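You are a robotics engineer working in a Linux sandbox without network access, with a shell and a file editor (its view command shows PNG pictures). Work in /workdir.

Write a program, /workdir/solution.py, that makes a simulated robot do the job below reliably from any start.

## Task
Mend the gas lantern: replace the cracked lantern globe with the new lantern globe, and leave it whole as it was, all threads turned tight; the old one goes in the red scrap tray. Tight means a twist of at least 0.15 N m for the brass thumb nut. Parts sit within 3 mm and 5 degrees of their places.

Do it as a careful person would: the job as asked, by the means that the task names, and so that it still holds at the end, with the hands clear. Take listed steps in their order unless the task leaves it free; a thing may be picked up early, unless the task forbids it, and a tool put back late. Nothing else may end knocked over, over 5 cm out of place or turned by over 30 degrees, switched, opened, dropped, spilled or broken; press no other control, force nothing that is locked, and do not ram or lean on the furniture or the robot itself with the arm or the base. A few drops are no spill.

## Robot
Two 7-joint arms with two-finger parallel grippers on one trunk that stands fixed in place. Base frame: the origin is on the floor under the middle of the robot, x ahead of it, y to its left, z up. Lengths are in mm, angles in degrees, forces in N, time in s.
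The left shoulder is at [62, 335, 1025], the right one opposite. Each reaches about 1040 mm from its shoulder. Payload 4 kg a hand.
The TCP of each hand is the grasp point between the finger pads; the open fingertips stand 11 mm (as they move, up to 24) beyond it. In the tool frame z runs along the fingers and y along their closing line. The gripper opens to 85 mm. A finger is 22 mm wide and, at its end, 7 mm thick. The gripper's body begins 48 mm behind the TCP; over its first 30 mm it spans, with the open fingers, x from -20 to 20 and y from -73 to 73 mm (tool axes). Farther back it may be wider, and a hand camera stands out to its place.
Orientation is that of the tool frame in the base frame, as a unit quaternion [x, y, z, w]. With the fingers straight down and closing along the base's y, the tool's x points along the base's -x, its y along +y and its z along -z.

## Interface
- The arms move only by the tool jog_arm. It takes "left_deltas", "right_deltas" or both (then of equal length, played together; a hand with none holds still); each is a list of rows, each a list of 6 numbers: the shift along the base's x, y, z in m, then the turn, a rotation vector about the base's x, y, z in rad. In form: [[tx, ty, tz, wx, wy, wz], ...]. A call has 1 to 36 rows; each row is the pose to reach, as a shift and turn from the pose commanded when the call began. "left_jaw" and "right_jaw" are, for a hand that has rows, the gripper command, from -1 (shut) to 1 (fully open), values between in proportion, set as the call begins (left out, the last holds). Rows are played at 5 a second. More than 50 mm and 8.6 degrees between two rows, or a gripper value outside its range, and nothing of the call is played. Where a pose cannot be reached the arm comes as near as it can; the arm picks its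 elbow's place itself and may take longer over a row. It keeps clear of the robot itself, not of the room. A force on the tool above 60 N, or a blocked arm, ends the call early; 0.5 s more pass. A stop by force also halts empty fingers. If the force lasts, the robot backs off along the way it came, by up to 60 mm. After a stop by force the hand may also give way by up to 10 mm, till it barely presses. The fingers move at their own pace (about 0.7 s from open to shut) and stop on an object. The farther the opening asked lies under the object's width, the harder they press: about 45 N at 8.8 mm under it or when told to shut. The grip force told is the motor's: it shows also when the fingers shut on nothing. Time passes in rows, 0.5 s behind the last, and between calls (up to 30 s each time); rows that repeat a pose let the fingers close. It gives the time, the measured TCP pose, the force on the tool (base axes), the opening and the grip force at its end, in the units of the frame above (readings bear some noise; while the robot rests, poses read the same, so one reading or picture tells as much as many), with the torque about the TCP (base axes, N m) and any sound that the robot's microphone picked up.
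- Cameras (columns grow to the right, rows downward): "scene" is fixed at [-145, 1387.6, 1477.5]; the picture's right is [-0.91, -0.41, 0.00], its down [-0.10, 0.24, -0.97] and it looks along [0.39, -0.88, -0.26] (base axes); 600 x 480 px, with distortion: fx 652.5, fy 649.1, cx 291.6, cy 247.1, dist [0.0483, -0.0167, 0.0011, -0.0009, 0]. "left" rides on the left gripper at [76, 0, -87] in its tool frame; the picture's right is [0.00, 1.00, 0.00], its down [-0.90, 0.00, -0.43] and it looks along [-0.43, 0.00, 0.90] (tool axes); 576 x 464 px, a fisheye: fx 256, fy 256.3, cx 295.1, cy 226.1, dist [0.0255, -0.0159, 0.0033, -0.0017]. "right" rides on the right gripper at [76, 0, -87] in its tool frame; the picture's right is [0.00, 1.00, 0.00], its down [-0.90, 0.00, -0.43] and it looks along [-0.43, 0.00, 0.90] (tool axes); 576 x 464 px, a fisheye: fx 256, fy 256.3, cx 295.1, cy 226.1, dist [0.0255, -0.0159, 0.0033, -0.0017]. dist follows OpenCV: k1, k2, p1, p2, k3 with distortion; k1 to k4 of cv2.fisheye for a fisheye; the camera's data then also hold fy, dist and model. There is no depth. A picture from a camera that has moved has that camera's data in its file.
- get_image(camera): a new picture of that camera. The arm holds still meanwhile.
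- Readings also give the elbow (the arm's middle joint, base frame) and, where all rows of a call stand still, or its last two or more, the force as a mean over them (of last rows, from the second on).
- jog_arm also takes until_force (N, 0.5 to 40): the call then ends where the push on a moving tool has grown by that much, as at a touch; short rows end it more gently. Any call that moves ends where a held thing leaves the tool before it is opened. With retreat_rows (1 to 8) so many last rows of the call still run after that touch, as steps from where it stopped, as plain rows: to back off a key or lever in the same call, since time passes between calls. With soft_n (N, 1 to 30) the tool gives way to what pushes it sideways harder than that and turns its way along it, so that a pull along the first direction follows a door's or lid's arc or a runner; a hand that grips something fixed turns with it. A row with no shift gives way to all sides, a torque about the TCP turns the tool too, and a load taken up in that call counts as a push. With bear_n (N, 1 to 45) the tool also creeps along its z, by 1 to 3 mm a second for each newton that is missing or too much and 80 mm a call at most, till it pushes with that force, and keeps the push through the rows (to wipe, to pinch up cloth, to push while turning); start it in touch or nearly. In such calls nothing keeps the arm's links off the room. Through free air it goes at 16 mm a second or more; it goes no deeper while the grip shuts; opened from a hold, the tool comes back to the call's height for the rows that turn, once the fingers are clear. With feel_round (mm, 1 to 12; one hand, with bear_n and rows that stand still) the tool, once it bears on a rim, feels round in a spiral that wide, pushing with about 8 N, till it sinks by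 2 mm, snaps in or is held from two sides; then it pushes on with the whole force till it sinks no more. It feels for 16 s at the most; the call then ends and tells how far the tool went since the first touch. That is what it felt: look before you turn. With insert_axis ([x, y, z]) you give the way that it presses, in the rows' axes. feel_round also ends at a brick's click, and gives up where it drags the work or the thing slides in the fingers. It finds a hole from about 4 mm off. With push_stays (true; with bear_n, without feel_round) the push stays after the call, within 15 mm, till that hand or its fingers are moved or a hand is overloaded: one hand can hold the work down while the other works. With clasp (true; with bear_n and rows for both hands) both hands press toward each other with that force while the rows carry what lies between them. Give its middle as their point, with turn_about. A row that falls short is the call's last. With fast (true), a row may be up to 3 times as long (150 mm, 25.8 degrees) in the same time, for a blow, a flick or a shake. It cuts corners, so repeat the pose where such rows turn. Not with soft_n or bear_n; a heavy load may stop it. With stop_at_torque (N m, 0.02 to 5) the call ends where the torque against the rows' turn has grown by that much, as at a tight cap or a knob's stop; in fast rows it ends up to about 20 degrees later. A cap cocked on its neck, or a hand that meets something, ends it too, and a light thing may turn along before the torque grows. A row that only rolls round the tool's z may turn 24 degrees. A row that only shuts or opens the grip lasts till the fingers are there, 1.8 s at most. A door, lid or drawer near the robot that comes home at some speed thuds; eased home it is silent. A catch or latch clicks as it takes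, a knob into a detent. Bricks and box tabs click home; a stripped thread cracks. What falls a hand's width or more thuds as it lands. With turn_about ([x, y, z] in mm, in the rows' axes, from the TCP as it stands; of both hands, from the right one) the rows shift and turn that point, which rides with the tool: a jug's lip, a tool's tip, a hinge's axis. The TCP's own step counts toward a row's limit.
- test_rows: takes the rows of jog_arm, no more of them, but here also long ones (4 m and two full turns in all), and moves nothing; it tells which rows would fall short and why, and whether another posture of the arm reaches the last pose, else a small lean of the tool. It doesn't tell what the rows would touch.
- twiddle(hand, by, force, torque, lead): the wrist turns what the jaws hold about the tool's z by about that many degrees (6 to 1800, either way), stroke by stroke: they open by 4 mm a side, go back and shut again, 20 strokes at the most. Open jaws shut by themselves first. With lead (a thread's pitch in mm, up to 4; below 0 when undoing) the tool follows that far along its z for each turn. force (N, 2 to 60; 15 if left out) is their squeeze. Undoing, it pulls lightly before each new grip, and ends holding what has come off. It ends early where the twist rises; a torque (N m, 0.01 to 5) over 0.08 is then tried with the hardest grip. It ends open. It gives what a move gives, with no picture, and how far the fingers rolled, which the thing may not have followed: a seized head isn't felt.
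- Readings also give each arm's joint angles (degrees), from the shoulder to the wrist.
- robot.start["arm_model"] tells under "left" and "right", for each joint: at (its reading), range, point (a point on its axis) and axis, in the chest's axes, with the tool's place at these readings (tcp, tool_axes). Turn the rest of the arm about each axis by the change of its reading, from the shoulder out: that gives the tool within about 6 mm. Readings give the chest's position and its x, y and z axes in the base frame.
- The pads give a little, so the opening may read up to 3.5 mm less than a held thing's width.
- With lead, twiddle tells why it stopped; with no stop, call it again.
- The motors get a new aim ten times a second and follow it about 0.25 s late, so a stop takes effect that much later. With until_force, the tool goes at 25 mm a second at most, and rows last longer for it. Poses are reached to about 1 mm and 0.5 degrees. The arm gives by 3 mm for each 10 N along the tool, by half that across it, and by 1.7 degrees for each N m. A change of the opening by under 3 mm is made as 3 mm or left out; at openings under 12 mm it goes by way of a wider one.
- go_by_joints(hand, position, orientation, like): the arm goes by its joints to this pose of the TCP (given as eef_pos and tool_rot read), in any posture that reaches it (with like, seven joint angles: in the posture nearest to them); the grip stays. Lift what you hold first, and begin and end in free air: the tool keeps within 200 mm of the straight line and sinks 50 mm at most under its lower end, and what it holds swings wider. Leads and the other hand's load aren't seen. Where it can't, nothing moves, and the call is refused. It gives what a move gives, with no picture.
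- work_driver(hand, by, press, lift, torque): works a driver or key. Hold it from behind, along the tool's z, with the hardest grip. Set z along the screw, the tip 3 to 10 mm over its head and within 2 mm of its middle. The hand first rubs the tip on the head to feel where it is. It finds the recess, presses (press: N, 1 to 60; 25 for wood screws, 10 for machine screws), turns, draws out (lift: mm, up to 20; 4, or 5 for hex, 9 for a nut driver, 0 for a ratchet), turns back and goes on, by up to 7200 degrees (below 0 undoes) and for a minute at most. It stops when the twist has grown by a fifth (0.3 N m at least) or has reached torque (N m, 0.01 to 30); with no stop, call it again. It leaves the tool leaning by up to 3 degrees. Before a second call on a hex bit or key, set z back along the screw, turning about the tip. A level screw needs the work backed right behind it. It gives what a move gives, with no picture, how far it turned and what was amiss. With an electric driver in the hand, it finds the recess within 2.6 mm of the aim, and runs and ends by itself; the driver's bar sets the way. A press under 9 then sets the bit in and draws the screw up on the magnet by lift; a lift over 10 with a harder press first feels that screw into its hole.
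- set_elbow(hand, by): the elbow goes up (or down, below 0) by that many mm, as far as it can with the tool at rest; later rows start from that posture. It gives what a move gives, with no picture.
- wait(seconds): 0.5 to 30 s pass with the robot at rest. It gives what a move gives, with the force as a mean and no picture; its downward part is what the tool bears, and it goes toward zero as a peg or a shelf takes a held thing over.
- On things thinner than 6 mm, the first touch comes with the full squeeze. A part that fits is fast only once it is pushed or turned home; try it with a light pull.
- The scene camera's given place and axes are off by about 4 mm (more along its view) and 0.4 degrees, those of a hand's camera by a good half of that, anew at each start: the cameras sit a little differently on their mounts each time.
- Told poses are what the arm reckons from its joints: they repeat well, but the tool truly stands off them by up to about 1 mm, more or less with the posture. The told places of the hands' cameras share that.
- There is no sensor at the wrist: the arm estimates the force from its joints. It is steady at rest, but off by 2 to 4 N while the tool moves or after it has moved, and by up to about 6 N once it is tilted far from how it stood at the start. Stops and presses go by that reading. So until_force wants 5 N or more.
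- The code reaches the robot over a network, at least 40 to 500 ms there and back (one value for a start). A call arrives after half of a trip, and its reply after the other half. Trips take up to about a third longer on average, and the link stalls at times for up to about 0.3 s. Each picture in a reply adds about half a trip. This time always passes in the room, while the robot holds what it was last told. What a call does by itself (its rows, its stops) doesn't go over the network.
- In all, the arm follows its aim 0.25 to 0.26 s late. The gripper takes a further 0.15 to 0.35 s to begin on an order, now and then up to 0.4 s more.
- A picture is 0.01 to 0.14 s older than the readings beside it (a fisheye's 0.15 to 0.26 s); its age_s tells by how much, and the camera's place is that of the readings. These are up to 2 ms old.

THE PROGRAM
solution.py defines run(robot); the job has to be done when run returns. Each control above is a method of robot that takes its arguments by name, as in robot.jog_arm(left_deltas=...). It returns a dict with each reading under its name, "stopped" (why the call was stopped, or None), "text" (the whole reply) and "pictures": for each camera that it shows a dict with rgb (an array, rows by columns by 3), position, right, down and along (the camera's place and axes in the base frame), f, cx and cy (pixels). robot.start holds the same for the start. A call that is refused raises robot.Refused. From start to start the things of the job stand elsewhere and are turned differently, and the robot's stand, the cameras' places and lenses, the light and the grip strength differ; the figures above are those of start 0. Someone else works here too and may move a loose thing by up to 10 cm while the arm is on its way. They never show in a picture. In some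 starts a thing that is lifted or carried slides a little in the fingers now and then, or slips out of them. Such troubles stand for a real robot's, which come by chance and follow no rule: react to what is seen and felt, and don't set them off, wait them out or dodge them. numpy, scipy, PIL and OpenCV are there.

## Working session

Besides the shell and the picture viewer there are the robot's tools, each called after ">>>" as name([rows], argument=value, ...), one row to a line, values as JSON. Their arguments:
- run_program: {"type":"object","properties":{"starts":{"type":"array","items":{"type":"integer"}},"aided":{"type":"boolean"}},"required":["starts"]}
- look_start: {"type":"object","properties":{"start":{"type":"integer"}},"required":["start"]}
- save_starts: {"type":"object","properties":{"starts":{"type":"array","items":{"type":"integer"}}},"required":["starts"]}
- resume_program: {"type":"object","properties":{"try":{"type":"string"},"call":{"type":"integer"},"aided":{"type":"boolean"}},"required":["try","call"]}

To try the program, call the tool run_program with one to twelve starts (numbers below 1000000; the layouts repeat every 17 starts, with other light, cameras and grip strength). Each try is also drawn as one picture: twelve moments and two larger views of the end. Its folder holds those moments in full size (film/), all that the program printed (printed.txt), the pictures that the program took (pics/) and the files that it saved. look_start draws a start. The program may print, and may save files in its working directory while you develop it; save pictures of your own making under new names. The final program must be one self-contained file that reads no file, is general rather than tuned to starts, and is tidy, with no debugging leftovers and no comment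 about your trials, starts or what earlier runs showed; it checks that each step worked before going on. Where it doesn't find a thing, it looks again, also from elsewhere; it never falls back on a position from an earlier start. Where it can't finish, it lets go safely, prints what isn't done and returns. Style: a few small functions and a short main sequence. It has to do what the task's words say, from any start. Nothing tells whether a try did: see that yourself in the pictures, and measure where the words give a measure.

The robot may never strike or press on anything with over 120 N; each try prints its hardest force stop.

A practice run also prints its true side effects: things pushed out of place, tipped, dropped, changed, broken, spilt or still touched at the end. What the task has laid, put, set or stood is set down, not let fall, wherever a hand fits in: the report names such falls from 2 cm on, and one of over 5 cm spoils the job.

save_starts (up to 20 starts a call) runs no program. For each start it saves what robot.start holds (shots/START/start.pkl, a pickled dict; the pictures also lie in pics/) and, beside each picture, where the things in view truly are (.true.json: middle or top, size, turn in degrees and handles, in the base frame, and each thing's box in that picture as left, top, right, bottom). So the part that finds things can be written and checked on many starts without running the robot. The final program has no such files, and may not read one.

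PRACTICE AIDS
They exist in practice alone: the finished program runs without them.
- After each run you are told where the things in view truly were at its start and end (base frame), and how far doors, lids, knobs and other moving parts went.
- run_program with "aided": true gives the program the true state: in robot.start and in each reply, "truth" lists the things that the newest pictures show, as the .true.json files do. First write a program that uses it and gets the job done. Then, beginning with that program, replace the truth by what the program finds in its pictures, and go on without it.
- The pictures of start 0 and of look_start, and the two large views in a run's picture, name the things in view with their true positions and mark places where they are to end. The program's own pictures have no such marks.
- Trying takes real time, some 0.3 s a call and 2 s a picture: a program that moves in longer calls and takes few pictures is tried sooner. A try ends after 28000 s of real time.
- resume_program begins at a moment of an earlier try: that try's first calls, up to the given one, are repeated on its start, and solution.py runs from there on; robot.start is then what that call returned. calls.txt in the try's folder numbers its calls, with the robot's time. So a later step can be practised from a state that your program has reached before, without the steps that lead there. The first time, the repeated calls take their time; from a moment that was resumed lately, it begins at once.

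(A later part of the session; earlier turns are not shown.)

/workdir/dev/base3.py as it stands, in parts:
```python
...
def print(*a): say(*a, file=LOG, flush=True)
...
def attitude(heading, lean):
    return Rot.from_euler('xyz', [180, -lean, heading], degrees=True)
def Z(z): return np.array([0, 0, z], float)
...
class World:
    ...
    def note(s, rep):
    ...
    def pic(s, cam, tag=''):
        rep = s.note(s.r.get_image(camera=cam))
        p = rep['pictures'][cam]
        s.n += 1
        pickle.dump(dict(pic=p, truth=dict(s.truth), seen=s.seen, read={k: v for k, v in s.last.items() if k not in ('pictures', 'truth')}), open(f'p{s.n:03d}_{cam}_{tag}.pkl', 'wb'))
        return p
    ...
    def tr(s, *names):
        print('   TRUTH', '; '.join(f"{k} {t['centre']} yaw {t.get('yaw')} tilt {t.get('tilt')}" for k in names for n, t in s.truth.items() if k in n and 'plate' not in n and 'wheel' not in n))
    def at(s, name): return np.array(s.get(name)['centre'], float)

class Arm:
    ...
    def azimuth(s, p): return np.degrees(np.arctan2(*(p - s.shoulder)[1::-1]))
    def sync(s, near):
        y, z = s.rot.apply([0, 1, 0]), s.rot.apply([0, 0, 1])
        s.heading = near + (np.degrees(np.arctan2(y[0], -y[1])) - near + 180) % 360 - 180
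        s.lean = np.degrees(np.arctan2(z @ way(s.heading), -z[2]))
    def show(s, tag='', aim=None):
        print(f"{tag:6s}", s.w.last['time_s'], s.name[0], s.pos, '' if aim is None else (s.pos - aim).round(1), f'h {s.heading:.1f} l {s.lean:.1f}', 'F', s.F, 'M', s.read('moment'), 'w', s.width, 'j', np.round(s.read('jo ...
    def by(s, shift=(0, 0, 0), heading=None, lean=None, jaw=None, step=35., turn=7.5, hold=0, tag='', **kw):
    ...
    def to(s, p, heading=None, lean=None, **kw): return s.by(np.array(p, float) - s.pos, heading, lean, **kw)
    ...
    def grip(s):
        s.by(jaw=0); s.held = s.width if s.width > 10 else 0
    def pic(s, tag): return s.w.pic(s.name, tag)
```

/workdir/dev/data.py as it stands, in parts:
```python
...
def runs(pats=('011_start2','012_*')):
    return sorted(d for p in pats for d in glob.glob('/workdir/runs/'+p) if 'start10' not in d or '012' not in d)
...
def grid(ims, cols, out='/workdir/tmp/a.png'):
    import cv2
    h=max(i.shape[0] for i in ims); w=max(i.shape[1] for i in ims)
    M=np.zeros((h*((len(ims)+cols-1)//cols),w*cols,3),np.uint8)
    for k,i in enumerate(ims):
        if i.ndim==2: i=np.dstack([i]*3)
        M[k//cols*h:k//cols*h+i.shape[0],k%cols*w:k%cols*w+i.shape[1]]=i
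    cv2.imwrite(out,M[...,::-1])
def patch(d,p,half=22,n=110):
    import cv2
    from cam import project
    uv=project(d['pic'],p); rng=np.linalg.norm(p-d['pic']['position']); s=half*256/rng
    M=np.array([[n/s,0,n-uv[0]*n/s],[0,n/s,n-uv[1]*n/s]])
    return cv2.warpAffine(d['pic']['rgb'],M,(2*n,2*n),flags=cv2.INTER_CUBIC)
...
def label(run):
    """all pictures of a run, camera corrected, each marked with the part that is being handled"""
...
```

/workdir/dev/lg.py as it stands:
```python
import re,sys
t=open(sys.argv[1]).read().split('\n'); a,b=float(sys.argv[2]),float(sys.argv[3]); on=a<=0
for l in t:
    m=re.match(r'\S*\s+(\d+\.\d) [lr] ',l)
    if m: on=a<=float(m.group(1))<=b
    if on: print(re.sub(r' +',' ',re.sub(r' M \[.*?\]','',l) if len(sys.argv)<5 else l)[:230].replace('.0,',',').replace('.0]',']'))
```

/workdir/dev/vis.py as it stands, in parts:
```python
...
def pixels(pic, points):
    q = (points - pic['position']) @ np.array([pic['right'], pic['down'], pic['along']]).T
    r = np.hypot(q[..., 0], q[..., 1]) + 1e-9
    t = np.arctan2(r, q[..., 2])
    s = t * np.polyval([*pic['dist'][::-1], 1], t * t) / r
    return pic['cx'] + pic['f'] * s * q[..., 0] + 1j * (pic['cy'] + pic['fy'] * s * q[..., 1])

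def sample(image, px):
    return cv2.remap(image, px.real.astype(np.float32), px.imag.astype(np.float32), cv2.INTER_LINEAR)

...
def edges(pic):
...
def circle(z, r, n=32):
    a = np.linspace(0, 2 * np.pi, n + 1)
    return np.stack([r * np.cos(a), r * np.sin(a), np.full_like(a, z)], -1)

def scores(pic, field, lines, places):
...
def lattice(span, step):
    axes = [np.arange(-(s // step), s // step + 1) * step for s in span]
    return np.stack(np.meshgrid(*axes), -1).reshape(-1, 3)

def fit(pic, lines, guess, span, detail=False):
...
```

```bash
cd /workdir/dev; cat >> vis.py <<'E'

OUT = dict(nut=[circle(16, 3.25, 16), circle(16, 13.5), circle(0, 13.9)],
           hood=[circle(24, 3.25, 16), circle(24, 15), circle(2, 43.5)],
           new=[circle(68, 29), circle(68, 26), circle(0, 26)],
           gas=[circle(209, 1.7, 16), circle(209, 3.3, 16), circle(118, 35.2), circle(112, 30)])
OUT['cracked'] = OUT['new']
E
cat > t4.py <<'E'
from data import *; from vis import *; import time
np.set_printoptions(suppress=True, precision=1, linewidth=200)
G=dict(nut=27,hood=37.5,new=48,cracked=48)
for r in runs():
    rows={}
    for d in label(r):
        t=d['tag']; n=d['part']
        if t not in('held','aim','over','carry','low','tray'): continue
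        t0=time.time()
        p,s=fit(d['pic'],OUT[n],d['tcp']-[0,0,G[n]+4],(8,8,10))
        e=d['rot'].inv().apply(p-d['base'][n]); o=d['rot'].inv().apply(p-d['tcp'])
        rows.setdefault((d['k'],n),[]).append((o,e,s,time.time()-t0))
    print(r[-12:])
    for k,v in rows.items():
        o=np.array([x[0] for x in v]); e=np.array([x[1] for x in v])
        print('  ',k,'mean',o.mean(0),'spread',np.ptp(o,axis=0),'err',e.mean(0),'maxerr',abs(e).max(0),'score %.2f %.2f'%(min(x[2] for x in v),max(x[2] for x in v)),'t %.1f'%v[0][3])
E
time python3 t4.py
```

```text
s/011_start2
   (0, 'nut') mean [-5.4  0.4 32.5] spread [1.3 0.1 1.9] err [-5.5  0.5  5.4] maxerr [6.  0.9 6.1] score 0.92 0.98 t 0.4
   (1, 'hood') mean [-0.1  0.9 35.7] spread [0.9 1.  1. ] err [-0.5  0.6 -0.9] maxerr [0.8 1.  1.5] score 0.95 1.12 t 0.3
   (2, 'cracked') mean [-28.8   0.3  40.9] spread [0.9 0.6 0.5] err [-0.7  0.4  0.1] maxerr [1.1 0.9 0.5] score 1.07 1.32 t 0.6
   (3, 'new') mean [-24.2   0.6  41.8] spread [0.5 0.6 0.3] err [-1.1  0.4 -0.2] maxerr [1.3 0.9 0.5] score 0.97 1.13 t 0.7
   (4, 'hood') mean [-0.7  0.3 36.9] spread [0.4 0.9 0.7] err [-0.3  0.4 -0.9] maxerr [1.  0.8 1.1] score 1.04 1.10 t 0.3
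   (5, 'nut') mean [-5.1  0.2 32. ] spread [1.  0.5 1.1] err [-5.3  0.2  5. ] maxerr [5.9 0.7 5.7] score 0.89 1.01 t 0.3
/012_start11
   (0, 'nut') mean [-1.2 -0.3 28.4] spread [2.  0.8 2.2] err [-0.9 -0.4  1.1] maxerr [1.7 1.  2.8] score 0.94 0.97 t 0.3
   (1, 'hood') mean [ 2.3 -0.4 35.7] spread [0.5 0.5 0.1] err [ 1.8 -0.9 -2.4] maxerr [2.  1.2 2.6] score 1.12 1.18 t 0.2
   (2, 'cracked') mean [-26.3   0.1  38.6] spread [0.8 0.6 0.2] err [ 1.3 -0.2 -0.7] maxerr [1.7 0.3 0.9] score 1.16 1.34 t 0.6
   (3, 'new') mean [-23.4   0.   41.2] spread [0.4 0.8 0.6] err [ 1.5 -0.3 -0.8] maxerr [1.7 0.6 1.1] score 0.99 1.21 t 0.5
   (4, 'hood') mean [ 2.4 -0.4 35.5] spread [0.3 0.8 0.5] err [ 2.3 -0.6 -2.6] maxerr [2.7 0.9 2.9] score 1.09 1.17 t 0.2
   (5, 'nut') mean [-1.3 -0.5 28.7] spread [0.9 0.5 1.3] err [-0.1 -0.5  0.6] maxerr [0.5 0.9 1.4] score 0.86 0.98 t 0.3
/012_start12
   (0, 'nut') mean [-2.7 -0.7 29.5] spread [1.5 0.7 1.3] err [-3.  -0.9  3. ] maxerr [3.6 1.4 4.1] score 0.95 0.96 t 0.3
   (1, 'hood') mean [ 0.7 -0.8 36.1] spread [0.  0.5 0.5] err [ 0.4 -0.6 -1.4] maxerr [0.7 1.  1.9] score 1.17 1.19 t 0.3
   (2, 'cracked') mean [-27.1  -0.6  40.1] spread [1.1 0.5 0.5] err [ 0.3 -1.1 -0.4] maxerr [0.6 1.5 0.5] score 1.11 1.38 t 0.5
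   (3, 'new') mean [-23.7  -0.5  41.3] spread [0.4 0.4 1. ] err [-0.1 -0.8  0.1] maxerr [0.3 1.2 0.4] score 1.07 1.19 t 0.6
   (4, 'hood') mean [ 0.2 -0.7 36.7] spread [0.6 0.5 0.6] err [ 0.7 -0.9 -1.3] maxerr [1.2 1.4 1.7] score 1.15 1.23 t 0.3
   (5, 'nut') mean [-3.8 -0.7 29.1] spread [1.6 0.7 1.1] err [-1.9 -0.6  2.3] maxerr [2.6 0.9 2.8] score 0.88 0.97 t 0.3
s/012_start5
   (0, 'nut') mean [-5.5 -0.1 32.6] spread [1.4 0.3 1. ] err [-5.2 -0.2  5.2] maxerr [5.8 0.3 5.8] score 0.96 1.02 t 0.3
   (1, 'hood') mean [-0.2  0.3 36.2] spread [0.5 0.2 0.9] err [ 0.   0.5 -1. ] maxerr [0.4 0.6 1.6] score 1.03 1.11 t 0.2
   (2, 'cracked') mean [-28.4   0.4  38.7] spread [1.5 0.5 0.7] err [-0.9 -0.1 -0.1] maxerr [1.2 0.3 0.4] score 1.21 1.36 t 0.5
   (3, 'new') mean [-26.7   0.4  41.7] spread [1.4 0.5 1.3] err [-1.   0.2  0.2] maxerr [1.4 0.5 0.4] score 1.03 1.18 t 0.5
   (4, 'hood') mean [-0.3  0.5 36.3] spread [0.4 0.5 1. ] err [-0.   0.2 -1.4] maxerr [0.3 0.7 1.6] score 1.06 1.12 t 0.2
   (5, 'nut') mean [-5.3  0.3 32.7] spread [0.8 0.4 1.6] err [-5.1  0.1  5.2] maxerr [5.5 0.6 6. ] score 0.84 1.00 t 0.3
s/012_start6
   (0, 'nut') mean [-2.1 -0.2 29.9] spread [1.1 0.8 1.2] err [-1.7  0.8  3. ] maxerr [2.4 0.9 3.6] score 0.86 0.97 t 0.3
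   (1, 'hood') mean [ 1.5 -0.2 35.3] spread [0.5 0.2 0.9] err [ 2.3  1.1 -1.5] maxerr [3.1 1.2 1.9] score 1.13 1.17 t 0.3
   (2, 'cracked') mean [-25.7   0.1  40.6] spread [1.8 0.5 2.2] err [ 2.   2.2 -0. ] maxerr [2.4 2.5 0.5] score 1.16 1.43 t 0.6
   (3, 'new') mean [-21.5   0.3  42.5] spread [1.1 1.  0.7] err [2.1 2.  0.2] maxerr [2.5 2.2 0.8] score 1.00 1.21 t 0.6
   (4, 'hood') mean [ 3.  -0.  36.7] spread [0.5 0.6 0.6] err [ 2.1  1.6 -1.1] maxerr [2.3 1.9 1.5] score 1.14 1.19 t 0.3
   (5, 'nut') mean [-0.4  0.1 30.1] spread [0.4 0.7 0.9] err [-1.7  1.8  2.8] maxerr [2.  2.1 3.1] score 0.85 1.01 t 0.3
s/012_start7
   (0, 'nut') mean [-0.9  0.8 28.1] spread [1.8 0.2 1.7] err [-1.2  0.5  1.3] maxerr [2.4 0.7 2. ] score 0.91 0.94 t 0.3
   (1, 'hood') mean [ 1.9  0.8 35. ] spread [0.7 0.3 0.6] err [ 2.1  0.2 -2.6] maxerr [2.9 0.4 2.8] score 1.00 1.08 t 0.3
   (2, 'cracked') mean [-25.6   1.   38.9] spread [1.8 0.4 2. ] err [ 1.8  1.2 -0.5] maxerr [2.2 1.3 1. ] score 1.18 1.39 t 0.7
   (3, 'new') mean [-21.6   1.3  41.8] spread [0.4 0.4 0.7] err [ 1.4  1.3 -0.6] maxerr [1.8 1.8 1.3] score 1.03 1.29 t 0.6
   (4, 'hood') mean [ 3.1  0.8 39.5] spread [0.6 0.3 5.8] err [ 1.7  0.8 -2.5] maxerr [1.8 1.1 3. ] score 1.01 1.06 t 0.3
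   (5, 'nut') mean [ 0.7  1.  27.2] spread [5.2 1.1 7. ] err [-0.4  1.1  0. ] maxerr [3.  1.6 4.6] score 0.76 0.93 t 0.3
s/012_start8
   (0, 'nut') mean [-2.6  1.3 30.1] spread [1.8 0.2 2.2] err [-2.9  1.9  3.1] maxerr [3.6 2.1 4. ] score 0.95 0.97 t 0.3
   (1, 'hood') mean [ 0.7  1.  41.3] spread [0.2 0.6 7.2] err [ 1.1  1.5 -1.4] maxerr [2.2 2.  1.6] score 1.05 1.08 t 0.3
   (2, 'cracked') mean [-27.6   0.8  39.3] spread [1.1 0.6 0.8] err [ 0.4  1.7 -0.3] maxerr [1.1 2.1 0.6] score 1.15 1.35 t 0.7
   (3, 'new') mean [-23.3   1.1  40.9] spread [0.7 0.4 0.4] err [ 0.9  1.8 -0.4] maxerr [1.2 2.2 0.6] score 1.09 1.21 t 0.7
   (4, 'hood') mean [ 1.4  1.  35.7] spread [0.2 0.1 0.6] err [ 0.5  1.5 -1.6] maxerr [0.8 1.8 2.4] score 1.04 1.10 t 0.3
   (5, 'nut') mean [-2.2  1.2 29.9] spread [1.4 0.3 0.5] err [-2.7  1.4  2.7] maxerr [3.  1.9 3. ] score 0.84 0.95 t 0.3
s/012_start9
   (0, 'nut') mean [-3.2  0.5 30.8] spread [1.7 0.8 2.7] err [-3.4  0.4  3.4] maxerr [3.8 0.5 4.3] score 0.96 1.02 t 0.3
   (1, 'hood') mean [ 1.5  0.6 38.6] spread [0.4 0.6 6.7] err [ 0.9  0.6 -1.8] maxerr [1.2 0.8 2.4] score 0.94 1.10 t 0.3
   (2, 'cracked') mean [-27.7   0.4  39.3] spread [0.4 0.5 0.7] err [-0.4  0.7 -0.4] maxerr [0.7 1.  0.9] score 1.18 1.36 t 0.7
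   (3, 'new') mean [-24.5   0.3  41.7] spread [0.7 0.4 0.6] err [-0.   0.5 -0.5] maxerr [0.8 0.9 0.7] score 1.05 1.25 t 0.6
   (4, 'hood') mean [ 1.1  0.4 36.2] spread [0.3 0.5 0.7] err [ 0.8  0.6 -1.6] maxerr [1.2 0.9 2.2] score 1.10 1.14 t 0.3
   (5, 'nut') mean [-3.5  0.3 30.1] spread [1.4 1.3 2.5] err [-3.6  0.6  3.4] maxerr [4.5 0.9 4.9] score 0.83 0.96 t 0.3
real	1m13.619s
user	1m13.304s
sys	0m2.564s
```

```bash
cd /workdir/dev; sed -i 's/circle(2, 43.5)/circle(0, 44.4)/' vis.py; cat > t5.py <<'E'
from data import *; from vis import *; import time,sys
from multiprocessing import Pool
np.set_printoptions(suppress=True, precision=2, linewidth=200)
def one(r):
    out=[]
    for d in label(r):
        if d['tag'] not in('survey','far','bare','seated','lost'): continue
        f=edges(d['pic']); c=d['pic']['position']; A=d['base']['gas']
        for n in ('nut','hood','new'):
            if n not in d['base']: continue
            g=np.array([A[0],c[1],860.]); step=(c[2]-880)/256
            pl=g+lattice((110,150,0),step)
            s=scores(d['pic'],f,OUT[n],pl); tot=s.mean(0)
            b=d['base'][n]; dist=np.linalg.norm((pl-b)[:,:2],axis=1)+(b[2]>870)*999
            k=np.where(dist>(12 if n=='nut' else 25),tot,-1).argmax()
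            j=np.where(dist<4,tot,-1).argmax()
            out.append((n,d['name'],tot[k],s[:,k],pl[k]-A,tot[j] if dist.min()<1.5 else None,s[:,j],b-c))
    return out
if __name__=='__main__':
    R=sum(Pool(2).map(one,runs()),[])
    for n in ('nut','hood','new'):
        print(n,'FALSE')
        for x in sorted([x for x in R if x[0]==n],key=lambda x:-x[2])[:6]: print('  ',x[1],'%.2f'%x[2],x[3],x[4])
        T=[x for x in R if x[0]==n and x[5] is not None]; print(n,'TRUE',len(T),'median %.2f'%np.median([x[5] for x in T]))
        for x in sorted(T,key=lambda x:x[5])[:6]: print('  ',x[1],'%.2f'%x[5],x[6],x[7].round())
E
export OMP_NUM_THREADS=1; time python3 t5.py
```

```text
nut FALSE
   011_start2/p032far 0.86 [1.39 0.77 0.42] [ -52.2  -295.42   -0.5 ]
   012_start11/p037far 0.79 [1.31 0.68 0.39] [ -42.56 -294.12   -0.5 ]
   012_start8/p050lost 0.76 [1.35 0.58 0.36] [ -41.76 -286.58   -0.5 ]
   012_start8/p051lost 0.74 [1.35 0.57 0.32] [ -40.49 -288.69   -0.5 ]
   012_start11/p055seated 0.67 [1.05 0.55 0.41] [-30.23 141.85   0.5 ]
   012_start12/p021far 0.67 [1.11 0.5  0.38] [-31.65 143.79   0.5 ]
nut TRUE 36 median 1.14
   012_start11/p047far 0.75 [0.74 1.22 0.29] [ -25.  149. -356.]
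   011_start2/p042far 1.00 [1.03 1.38 0.58] [  98.   27. -354.]
   012_start9/p047far 1.02 [1.09 1.45 0.52] [  80.   71. -355.]
   012_start12/p037far 1.06 [1.26 1.46 0.45] [  36. -107. -383.]
   012_start5/p055seated 1.07 [1.26 1.49 0.45] [ -65. -141. -358.]
   012_start11/p046seated 1.09 [1.31 1.51 0.44] [ -68. -145. -356.]
hood FALSE
   012_start5/p028far 0.95 [1.34 1.28 0.23] [ -65.46 -142.43    0.5 ]
   012_start5/p055seated 0.94 [1.33 1.25 0.24] [ -64.74 -143.16    0.5 ]
   012_start5/p037far 0.90 [1.26 1.21 0.24] [ -63.88 -146.74   -0.5 ]
   012_start5/p046seated 0.89 [1.25 1.23 0.19] [ -64.57 -143.39   -0.5 ]
   012_start5/p021far 0.88 [1.22 1.23 0.17] [ -64.63 -143.51    0.5 ]
   012_start5/p036bare 0.86 [1.28 1.19 0.12] [ -64.63 -142.51   -0.5 ]
hood TRUE 18 median 1.00
   012_start8/p037far 0.26 [-0.02  0.3   0.5 ] [ -57. -138. -380.]
   012_start9/p037far 0.27 [0.   0.06 0.76] [ -30. -146. -380.]
   012_start6/p037far 0.29 [-0.05  0.18  0.75] [ -49. -144. -383.]
   012_start5/p037far 0.67 [0.56 0.43 1.03] [ -40. -104. -383.]
   011_start2/p042far 0.93 [1.2  0.28 1.31] [   2.    0. -354.]
   012_start8/p053far 0.94 [1.15 0.34 1.32] [   1.   -1. -354.]
new FALSE
   012_start11/p047far 0.85 [1.07 0.73 0.75] [ -32.85 -289.51   -0.5 ]
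   012_start5/p047far 0.85 [1.04 0.76 0.75] [ -35.66 -289.26   -0.5 ]
   012_start9/p047far 0.84 [1.02 0.72 0.76] [ -35.28 -289.99   -0.5 ]
   012_start12/p047far 0.83 [0.97 0.74 0.79] [ -36.86 -286.13   -0.5 ]
   012_start8/p047far 0.83 [1.07 0.69 0.73] [ -35.14 -292.06   -0.5 ]
   012_start8/p053far 0.83 [1.   0.7  0.78] [ -35.28 -285.07   -0.5 ]
new TRUE 29 median 1.00
   012_start6/p028far 0.30 [0.33 0.29 0.3 ] [   5. -150. -383.]
   012_start9/p028far 0.41 [0.37 0.43 0.41] [ -10. -140. -381.]
   012_start7/p028far 0.61 [0.67 0.46 0.7 ] [ -28. -134. -380.]
   012_start12/p028far 0.69 [0.72 0.65 0.71] [   8. -111. -383.]
   012_start7/p037far 0.90 [0.97 1.06 0.67] [  -2.   -0. -379.]
   012_start12/p021far 0.92 [1.19 1.01 0.55] [   8. -110. -358.]
real	0m34.642s
user	1m3.082s
sys	0m2.580s
```

```bash
cd /workdir/dev; cat > t6.py <<'E'
from data import *; from vis import *
np.set_printoptions(suppress=True, precision=2, linewidth=200)
S={}
def col(k,d,p,ring):
    px=pixels(d['pic'],(p+ring)[None]); c=np.log(sample(d['pic']['rgb'],px)[0]+15.)
    c=np.median(c,0); S.setdefault(k,[]).append([c[0]-c[1],c[1]-c[2],c[1]])
for r in runs(('011*','012*')):
    if 'start3' in r: continue
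    for d in label(r):
        n=d['part']; t=d['tag']; b=d['base']
        if t in('far','near') and n=='nut': col('nut '+t,d,b[n],circle(16,9))
        if t=='aim' and n=='nut': col('nut held',d,b[n],circle(16,9))
        if t in('far','near') and n=='hood': col('hood '+t,d,b[n],circle(24,10))
        if t in('far',) and n=='new':
            col('globe in',d,b[n],circle(0,15)); col('globe rim',d,b[n],circle(68,27.5)); col('wood',d,b[n],circle(0,50))
        if t=='survey' and d['name'].endswith('3survey'): col('tray',d,b['tray'],circle(4,35))
        if t=='bare': col('can',d,b['gas'],circle(50,48)); col('floor',d,b['gas']-[200,-100,0],circle(0,20))
for k,v in S.items(): v=np.array(v); print(f'{k:10s} R-G,G-B,G min',v.min(0),'max',v.max(0))
E
python3 t6.py
```

```text
hood far   R-G,G-B,G min [-0.07 -0.05  5.27] max [0.01 0.   5.59]
hood near  R-G,G-B,G min [-0.03 -0.06  4.44] max [0.09 0.02 5.  ]
can        R-G,G-B,G min [ 0.17 -0.51  4.16] max [ 0.32 -0.38  4.55]
floor      R-G,G-B,G min [0.27 0.07 3.81] max [0.58 0.37 4.29]
globe in   R-G,G-B,G min [0.24 0.19 4.56] max [0.3  0.26 4.88]
globe rim  R-G,G-B,G min [0.15 0.08 4.56] max [0.22 0.21 4.96]
wood       R-G,G-B,G min [0.23 0.23 4.58] max [0.31 0.3  4.93]
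nut far    R-G,G-B,G min [0.11 0.42 5.1 ] max [0.18 0.49 5.48]
nut near   R-G,G-B,G min [0.19 0.35 4.3 ] max [0.34 0.53 4.7 ]
nut held   R-G,G-B,G min [0.25 0.47 4.08] max [0.31 0.56 4.37]
tray       R-G,G-B,G min [ 0.63 -0.01  4.41] max [0.68 0.03 4.66]
```

```bash
cd /workdir; tail -3 runs/012_start12/calls.txt | cut -c1-200; cat > dev/e12.py <<'E'

def run(robot):
    w = World(robot); R = Arm(w, 'right'); L = Arm(w, 'left')
    HH, HL = 125, -66; d = attitude(HH, HL).apply([0, 0, 1])
    R.pic('x'); A = w.at('gas') * [1, 1, 0]; az = R.azimuth(A)
    L.to(A + Z(976) - 200 * d + Z(60), HH, -50, jaw=85)
    L.to(A + Z(976) - 60 * d, HH, HL); L.to(A + Z(976) - 3 * d, HH, HL, step=15); L.by(jaw=0)
    R.to(A + Z(1110), az + 150, 0); R.pic('x')
    R.to(w.at('nut') + Z(18), jaw=40, step=10); R.grip(); R.by(Z(-3))
    for k in range(6):
        R.by(Z(-.83), az - 150, turn=23, tag='screw')
        R.by(Z(3)); R.by(jaw=38); R.by(heading=az + 150, turn=23); R.grip(); R.by(Z(-3))
    R.pic('x'); w.tr('nut')
    R.by(Z(3))
    for k in range(3):
        r = w.note(w.r.twiddle(hand='right', by=720, force=15, torque=.25, lead=1)); R.sync(az); R.show('tw'); R.pic('x'); w.tr('nut', 'gas')
        print({k: v for k, v in r.items() if not k.startswith(('left', 'right', 'chest', 'truth'))})
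    R.by(heading=az + 100, turn=23); R.grip(); R.held = 0
    for k in range(25):
        R.by(heading=R.heading - 1.5, hold=3, tag='step')
        if k % 5 == 4: R.pic('x'); w.tr('nut', 'gas')
E
cat dev/base3.py dev/e12.py > solution.py; grep -c . runs/012_start12/calls.txt
```

```text
217 353.1 s jog_arm
218 354.4 s jog_arm
219 354.5 s get_image
219
```

>>> resume_program(try="runs/012_start12", call=219, aided=true)

```text
start 12: the program ran to its end; ended at 562 s after 86 calls; force stops 0; side effects: gl base is still touched; gl nut is still touched; picture: runs/013_start12/film.png
truly, at the start (base frame, mm): new lantern globe middle [508.0, -160.0, 894.0], turned -101.0 degrees; lantern hood middle [505.0, -50.0, 1046.0], turned -90.0 degrees; brass thumb nut middle [505.0, -50.0, 1066.0], turned -90.0 degrees; cracked lantern globe middle [505.0, -50.0, 1006.0], turned -90.0 degrees; red scrap tray top [593.0, 121.0, 864.0], turned -85.0 degrees; purple gas lantern middle [505.0, -50.0, 964.0], turned -90.0 degrees; red scrap tray middle [593.0, 121.0, 872.0], turned -85.0 degrees; lantern leaflet middle [694.0, -180.0, 993.0], turned -90.0 degrees
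truly, at the end (base frame, mm): new lantern globe middle [504.0, -50.0, 1006.0], turned -92.0 degrees; lantern hood middle [504.0, -50.0, 1046.0], turned -90.0 degrees; brass thumb nut middle [503.0, -51.0, 1066.0], turned 77.0 degrees; cracked lantern globe middle [594.0, 120.0, 898.0], turned -83.0 degrees; red scrap tray top [593.0, 121.0, 864.0], turned -85.0 degrees; purple gas lantern middle [503.0, -51.0, 965.0], turned -92.0 degrees; red scrap tray middle [593.0, 121.0, 872.0], turned -85.0 degrees; lantern leaflet middle [694.0, -180.0, 993.0], turned -90.0 degrees; green lime middle [769.0, 61.0, 880.0], turned 108.0 degrees; green lime middle [749.0, 116.0, 880.0], turned 108.0 degrees; roti press handle middle [840.0, -140.0, 1017.0], turned to -0.0 degrees (shut 0.0, open 80.0); green lime middle [769.0, 171.0, 880.0], turned 108.0 degrees
truly, parts that move: roti press handle turns from 0 (shut) to 80 (open) degrees: -0 at the start, -0 to -0 on the way, -0 at the end; pressure lamp air pump slides from 0 (shut) to 35 (open) mm: -0 at the start, -0 to -0 on the way, -0 at the end; pressure lamp spark button slides from 0 (shut) to 4 (open) mm: -0 at the start, -0 to -0 on the way, -0 at the end; pressure lamp fuel valve turns from 0 (shut) to 120 (open) degrees: 0 at the start, 0 to 0 on the way, 0 at the end; coconut press plate slides from 0 (shut) to 122 (open) mm: 0 at the start, 0 to 0 on the way, 0 at the end; coconut press screw wheel turns from 0 (shut) to 360 (open) degrees: 0 at the start, 0 to 0 on the way, 0 at the end
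```

```bash
cd /workdir; python3 dev/lg.py runs/013_start12/log.txt 0 9999 M | sed 's/ j \[.*\]//' | cut -c1-200; grep -n "'stopped'" runs/013_start12/log.txt | sed "s/'text': '.*chest axes/.../" | cut -c1-600
```

```text
screw 377.1 r [ 504. -50.5 1089.7] [0.2 0. 0.1] h -116.9 l -0.3 F [0.8 1. 4.1] M [0.04, 0.07, 0.05] w 27.7 
screw 392.3 r [ 504. -50.6 1088.8] [ 0.1 -0.4 -0.2] h -117.0 l -0.4 F [1.5 2.7 4.5] M [-0.24, 0.23, 0.14] w 25.8 
screw 407.3 r [ 504.3 -50.5 1087.8] [ 0.3 -0.3 -0.3] h -116.9 l -0.2 F [0.4 0.9 5.1] M [0.02, -0.12, 0.08] w 27.7 
screw 422.5 r [ 504.2 -50.4 1087. ] [0.1 0.1 0.1] h -117.0 l -0.1 F [-0.6 3.5 4. ] M [-0.28, -0.14, 0.1] w 27.7 
screw 437.8 r [ 504.3 -50.2 1085.9] [ 0. 0.1 -0.4] h -117.1 l -0.4 F [-0.1 2.2 5.6] M [-0.09, 0.05, -0.08] w 25.8 
screw 452.9 r [ 504.3 -50.2 1085.6] [ 0. 0.2 -0.3] h -117.2 l -0.3 F [-0.4 3. 5. ] M [-0.16, -0.12, -0.01] w 27.7 
 TRUTH nut [504, -51, 1067] yaw 146.0 tilt 0
 TEXT fingers rolled: 414.0 | strokes: 4 | stopped: the twist at the wrist rose to the torque asked for
tw 495.9 r [ 503.9 -50.1 1084.6] h -8.3 l 0.1 F [ 0. 1. -0.4] M [-0.04, -0.22, 0.05] w 40.7 STOP
 TRUTH nut [504, -50, 1066] yaw 103.0 tilt 0; gas [504, -50, 965] yaw -91.0 tilt 0
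{'stopped': 'the twist at the wrist rose to the torque asked for', 'text': 'time_s: 495.9\nleft_eef_pos: [502.9, -48.3, 977.8]\nleft_tool_rot: [0.385, 0.744, -0.252, 0.485]\nleft_wrist_force: [2.7, 3.
 TEXT fingers rolled: 1.0 | strokes: 2 | stopped: the twist at the wrist rose to the torque asked for
tw 508.1 r [ 503.8 -50.1 1084.7] h -13.9 l 0.0 F [-0.4 0.7 -0.5] M [-0.03, -0.12, 0.07] w 38.8 STOP
 TRUTH nut [504, -50, 1066] yaw 98.0 tilt 0; gas [504, -50, 965] yaw -91.0 tilt 0
{'stopped': 'the twist at the wrist rose to the torque asked for', 'text': 'time_s: 508.1\nleft_eef_pos: [503, -48.3, 977.8]\nleft_tool_rot: [0.385, 0.744, -0.252, 0.484]\nleft_wrist_force: [1.5, 3.9,
 TEXT fingers rolled: 1.0 | strokes: 2 | stopped: the twist at the wrist rose to the torque asked for
tw 520.4 r [ 503.7 -50.1 1084.8] h -16.3 l 0.0 F [ 0. -1.1 1.6] M [0.23, -0.07, 0.14] w 38.8 STOP
 TRUTH nut [504, -50, 1066] yaw 95.0 tilt 0; gas [504, -50, 965] yaw -91.0 tilt 0
{'stopped': 'the twist at the wrist rose to the torque asked for', 'text': 'time_s: 520.4\nleft_eef_pos: [503, -48.3, 977.8]\nleft_tool_rot: [0.386, 0.744, -0.252, 0.484]\nleft_wrist_force: [0.8, 4.5,
step 526.3 r [ 504. -49.9 1084.7] [0. 0.1 0. ] h 131.2 l -0.1 F [0.1 2.8 0.7] M [-0.21, 0.13, 0.34] w 27.7 
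step 527.8 r [ 504. -50. 1084.7] [ 0. -0.1 0. ] h 129.8 l -0.1 F [-0.2 1.6 -0.5] M [-0.1, 0.1, 0.25] w 27.7 
step 529.2 r [ 503.9 -49.9 1084.7] [-0.1 0.1 0. ] h 128.0 l -0.1 F [0.9 1.7 0.3] M [-0.02, 0.2, 0.24] w 27.4 
step 530.6 r [ 504. -50. 1084.6] [ 0.1 -0.1 -0.1] h 126.5 l -0.1 F [1.1 2.2 0.2] M [-0.37, 0.44, 0.11] w 27.4 
step 532.1 r [ 504. -50.1 1084.6] [ 0. -0.1 0. ] h 125.0 l -0.1 F [0.8 2.7 0. ] M [-0.42, 0.34, 0.16] w 27.0 
 TRUTH nut [504, -51, 1066] yaw 95.0 tilt 0; gas [504, -51, 965] yaw -91.0 tilt 0
step 533.7 r [ 504.1 -50.2 1084.6] [ 0.1 -0.1 0. ] h 123.4 l -0.1 F [-0.1 0.4 1.1] M [-0.01, 0.12, 0.18] w 27.0 
step 535.1 r [ 504.2 -50.2 1084.6] [0.1 0. 0. ] h 121.8 l -0.3 F [ 0.9 0.9 -0.5] M [-0.1, 0.07, 0.02] w 26.2 
step 536.5 r [ 504. -50. 1084.6] [-0.2 0.2 0. ] h 120.5 l -0.3 F [0. 2.8 0.3] M [-0.4, 0.13, 0.02] w 26.2 
step 538.0 r [ 504.1 -49.9 1084.7] [0.1 0.1 0.1] h 119.4 l -0.2 F [-0.9 2.1 0. ] M [-0.02, -0.22, 0.27] w 25.8 
step 539.4 r [ 504.1 -49.9 1084.6] [ 0. 0. -0.1] h 118.2 l -0.2 F [ 0.6 1.1 -0.2] M [-0.02, 0.03, 0.49] w 25.8 
 TRUTH nut [504, -51, 1066] yaw 95.0 tilt 0; gas [504, -51, 965] yaw -91.0 tilt 0
step 541.0 r [ 504.1 -49.8 1084.6] [0. 0.1 0. ] h 116.8 l -0.3 F [-1.3 -0.7 1.2] M [0.1, -0.04, 0.63] w 25.8 
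step 542.4 r [ 504. -49.8 1084.6] [-0.1 0. 0. ] h 115.3 l -0.2 F [0.5 0. 1.4] M [-0.08, 0.28, 0.68] w 25.8 
step 543.9 r [ 503.9 -49.8 1084.6] [-0.1 0. 0. ] h 113.8 l -0.3 F [ 0.2 0.8 -0.1] M [-0.03, 0.28, 0.58] w 25.8 
step 545.3 r [ 503.8 -49.7 1084.6] [-0.1 0.1 0. ] h 112.5 l -0.3 F [1.2 1.6 0.2] M [-0.33, 0.43, 0.63] w 25.8 
step 546.7 r [ 503.8 -49.7 1084.6] [0. 0. 0.] h 110.9 l -0.3 F [ 1. 0.7 -1. ] M [0.01, -0.08, 0.71] w 25.8 
 TRUTH nut [504, -50, 1066] yaw 90.0 tilt 0; gas [504, -50, 965] yaw -92.0 tilt 0
step 548.4 r [ 503.8 -49.6 1084.6] [0. 0.1 0. ] h 109.7 l -0.2 F [-0.3 -0.4 -1.1] M [0.08, -0.16, 0.71] w 25.8 
step 549.8 r [ 503.8 -49.6 1084.6] [0. 0. 0.] h 108.1 l -0.3 F [-1. 0.2 0.8] M [0.19, -0.26, 0.8] w 25.8 
step 551.2 r [ 503.7 -49.6 1084.6] [-0.1 0. 0. ] h 106.7 l -0.3 F [ 2.3 0.6 -1. ] M [0.21, 0.21, 0.84] w 25.8 
step 552.6 r [ 503.7 -49.6 1084.6] [0. 0. 0.] h 105.1 l -0.2 F [ 2.8 -0.4 0.6] M [0.14, 0.16, 0.75] w 25.8 
step 554.1 r [ 503.7 -49.7 1084.6] [ 0. -0.1 0. ] h 103.8 l -0.2 F [ 0. 1.9 -0.6] M [0.15, -0.55, 0.9] w 25.8 
 TRUTH nut [504, -51, 1066] yaw 83.0 tilt 0; gas [504, -51, 965] yaw -92.0 tilt 0
step 555.7 r [ 503.6 -49.8 1084.6] [-0.1 -0.1 0. ] h 102.3 l -0.2 F [ 0.3 1.5 -0.6] M [-0.02, -0.4, 0.82] w 25.8 
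step 557.1 r [ 503.6 -49.7 1084.6] [0. 0.1 0. ] h 100.7 l -0.2 F [ 1.6 1.1 -1.5] M [0.17, -0.1, 0.78] w 25.8 
step 558.6 r [ 503.7 -49.6 1084.6] [0.1 0.1 0. ] h 99.2 l -0.2 F [ 1.2 -0.5 2.1] M [0.29, 0.2, 0.76] w 26.2 
step 560.0 r [ 503.6 -49.6 1084.6] [-0.1 0. 0. ] h 97.9 l -0.2 F [ 0.1 0.7 -0.1] M [0.08, -0.34, 0.8] w 26.2 
step 561.4 r [ 503.6 -49.7 1084.6] [ 0. -0.1 0. ] h 96.3 l -0.1 F [ 2. 0.7 -0.4] M [0.17, -0.26, 0.77] w 26.2 
 TRUTH nut [503, -51, 1066] yaw 77.0 tilt 0; gas [503, -51, 965] yaw -92.0 tilt 0

11:{'stopped': 'the twist at the wrist rose to the torque asked for', ...: [[1.0, 0.0, 0.0], [0.0, 1.0, 0.0], [0.0, 0.0, 1.0]]\nfingers rolled: 414.0\nstrokes: 4\nstopped: the twist at the wrist rose to the torque asked for', 'time_s': 495.9, 'fingers rolled': 414.0, 'strokes': 4, 'pictures': {}}
15:{'stopped': 'the twist at the wrist rose to the torque asked for', ...: [[1.0, 0.0, 0.0], [0.0, 1.0, 0.0], [0.0, 0.0, 1.0]]\nfingers rolled: 1.0\nstrokes: 2\nstopped: the twist at the wrist rose to the torque asked for', 'time_s': 508.1, 'fingers rolled': 1.0, 'strokes': 2, 'pictures': {}}
19:{'stopped': 'the twist at the wrist rose to the torque asked for', ...: [[1.0, 0.0, 0.0], [0.0, 1.0, 0.0], [0.0, 0.0, 1.0]]\nfingers rolled: 1.0\nstrokes: 2\nstopped: the twist at the wrist rose to the torque asked for', 'time_s': 520.4, 'fingers rolled': 1.0, 'strokes': 2, 'pictures': {}}
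```

```bash
cd /workdir/dev; cat >> vis.py <<'E'

def tints(pic, points):
    r, g, b = np.moveaxis(np.log(sample(pic['rgb'], pixels(pic, points)) + 15.), -1, 0)
    return (r - g) + 1j * (g - b)
def plan(centre, half=300, step=2):
    x, y = np.mgrid[-half:half:step, -half:half:step]
    return centre + np.dstack([x, y, 0 * x])
E
cat > t7.py <<'E'
from data import *; from vis import *
ims=[]
for r in runs()[:6]:
    d=[d for d in label(r) if d['tag']=='survey'][0]; A=d['base']['gas']
    g=plan(A+[0,-170,0],300)[50:250]; im=sample(d['pic']['rgb'],pixels(d['pic'],g))
    t=tints(d['pic'],g); L=np.log(im[...,1]+15.)
    ref=np.median(t[70:130,100:200].real)+1j*np.median(t[70:130,100:200].imag)
    m=(abs(t-ref)<.1)&(abs(L-np.median(L[70:130,100:200]))<.3)
    m2=cv2.medianBlur(m.astype(np.uint8),21)
    D=cv2.distanceTransform(m2,cv2.DIST_L2,5)*2
    ims+=[im[::-1,::-1],(m*255).astype(np.uint8)[::-1,::-1],np.clip(D*3,0,255).astype(np.uint8)[::-1,::-1]]
grid(ims,6)
E
python3 t7.py
```

```text
(no output)
```

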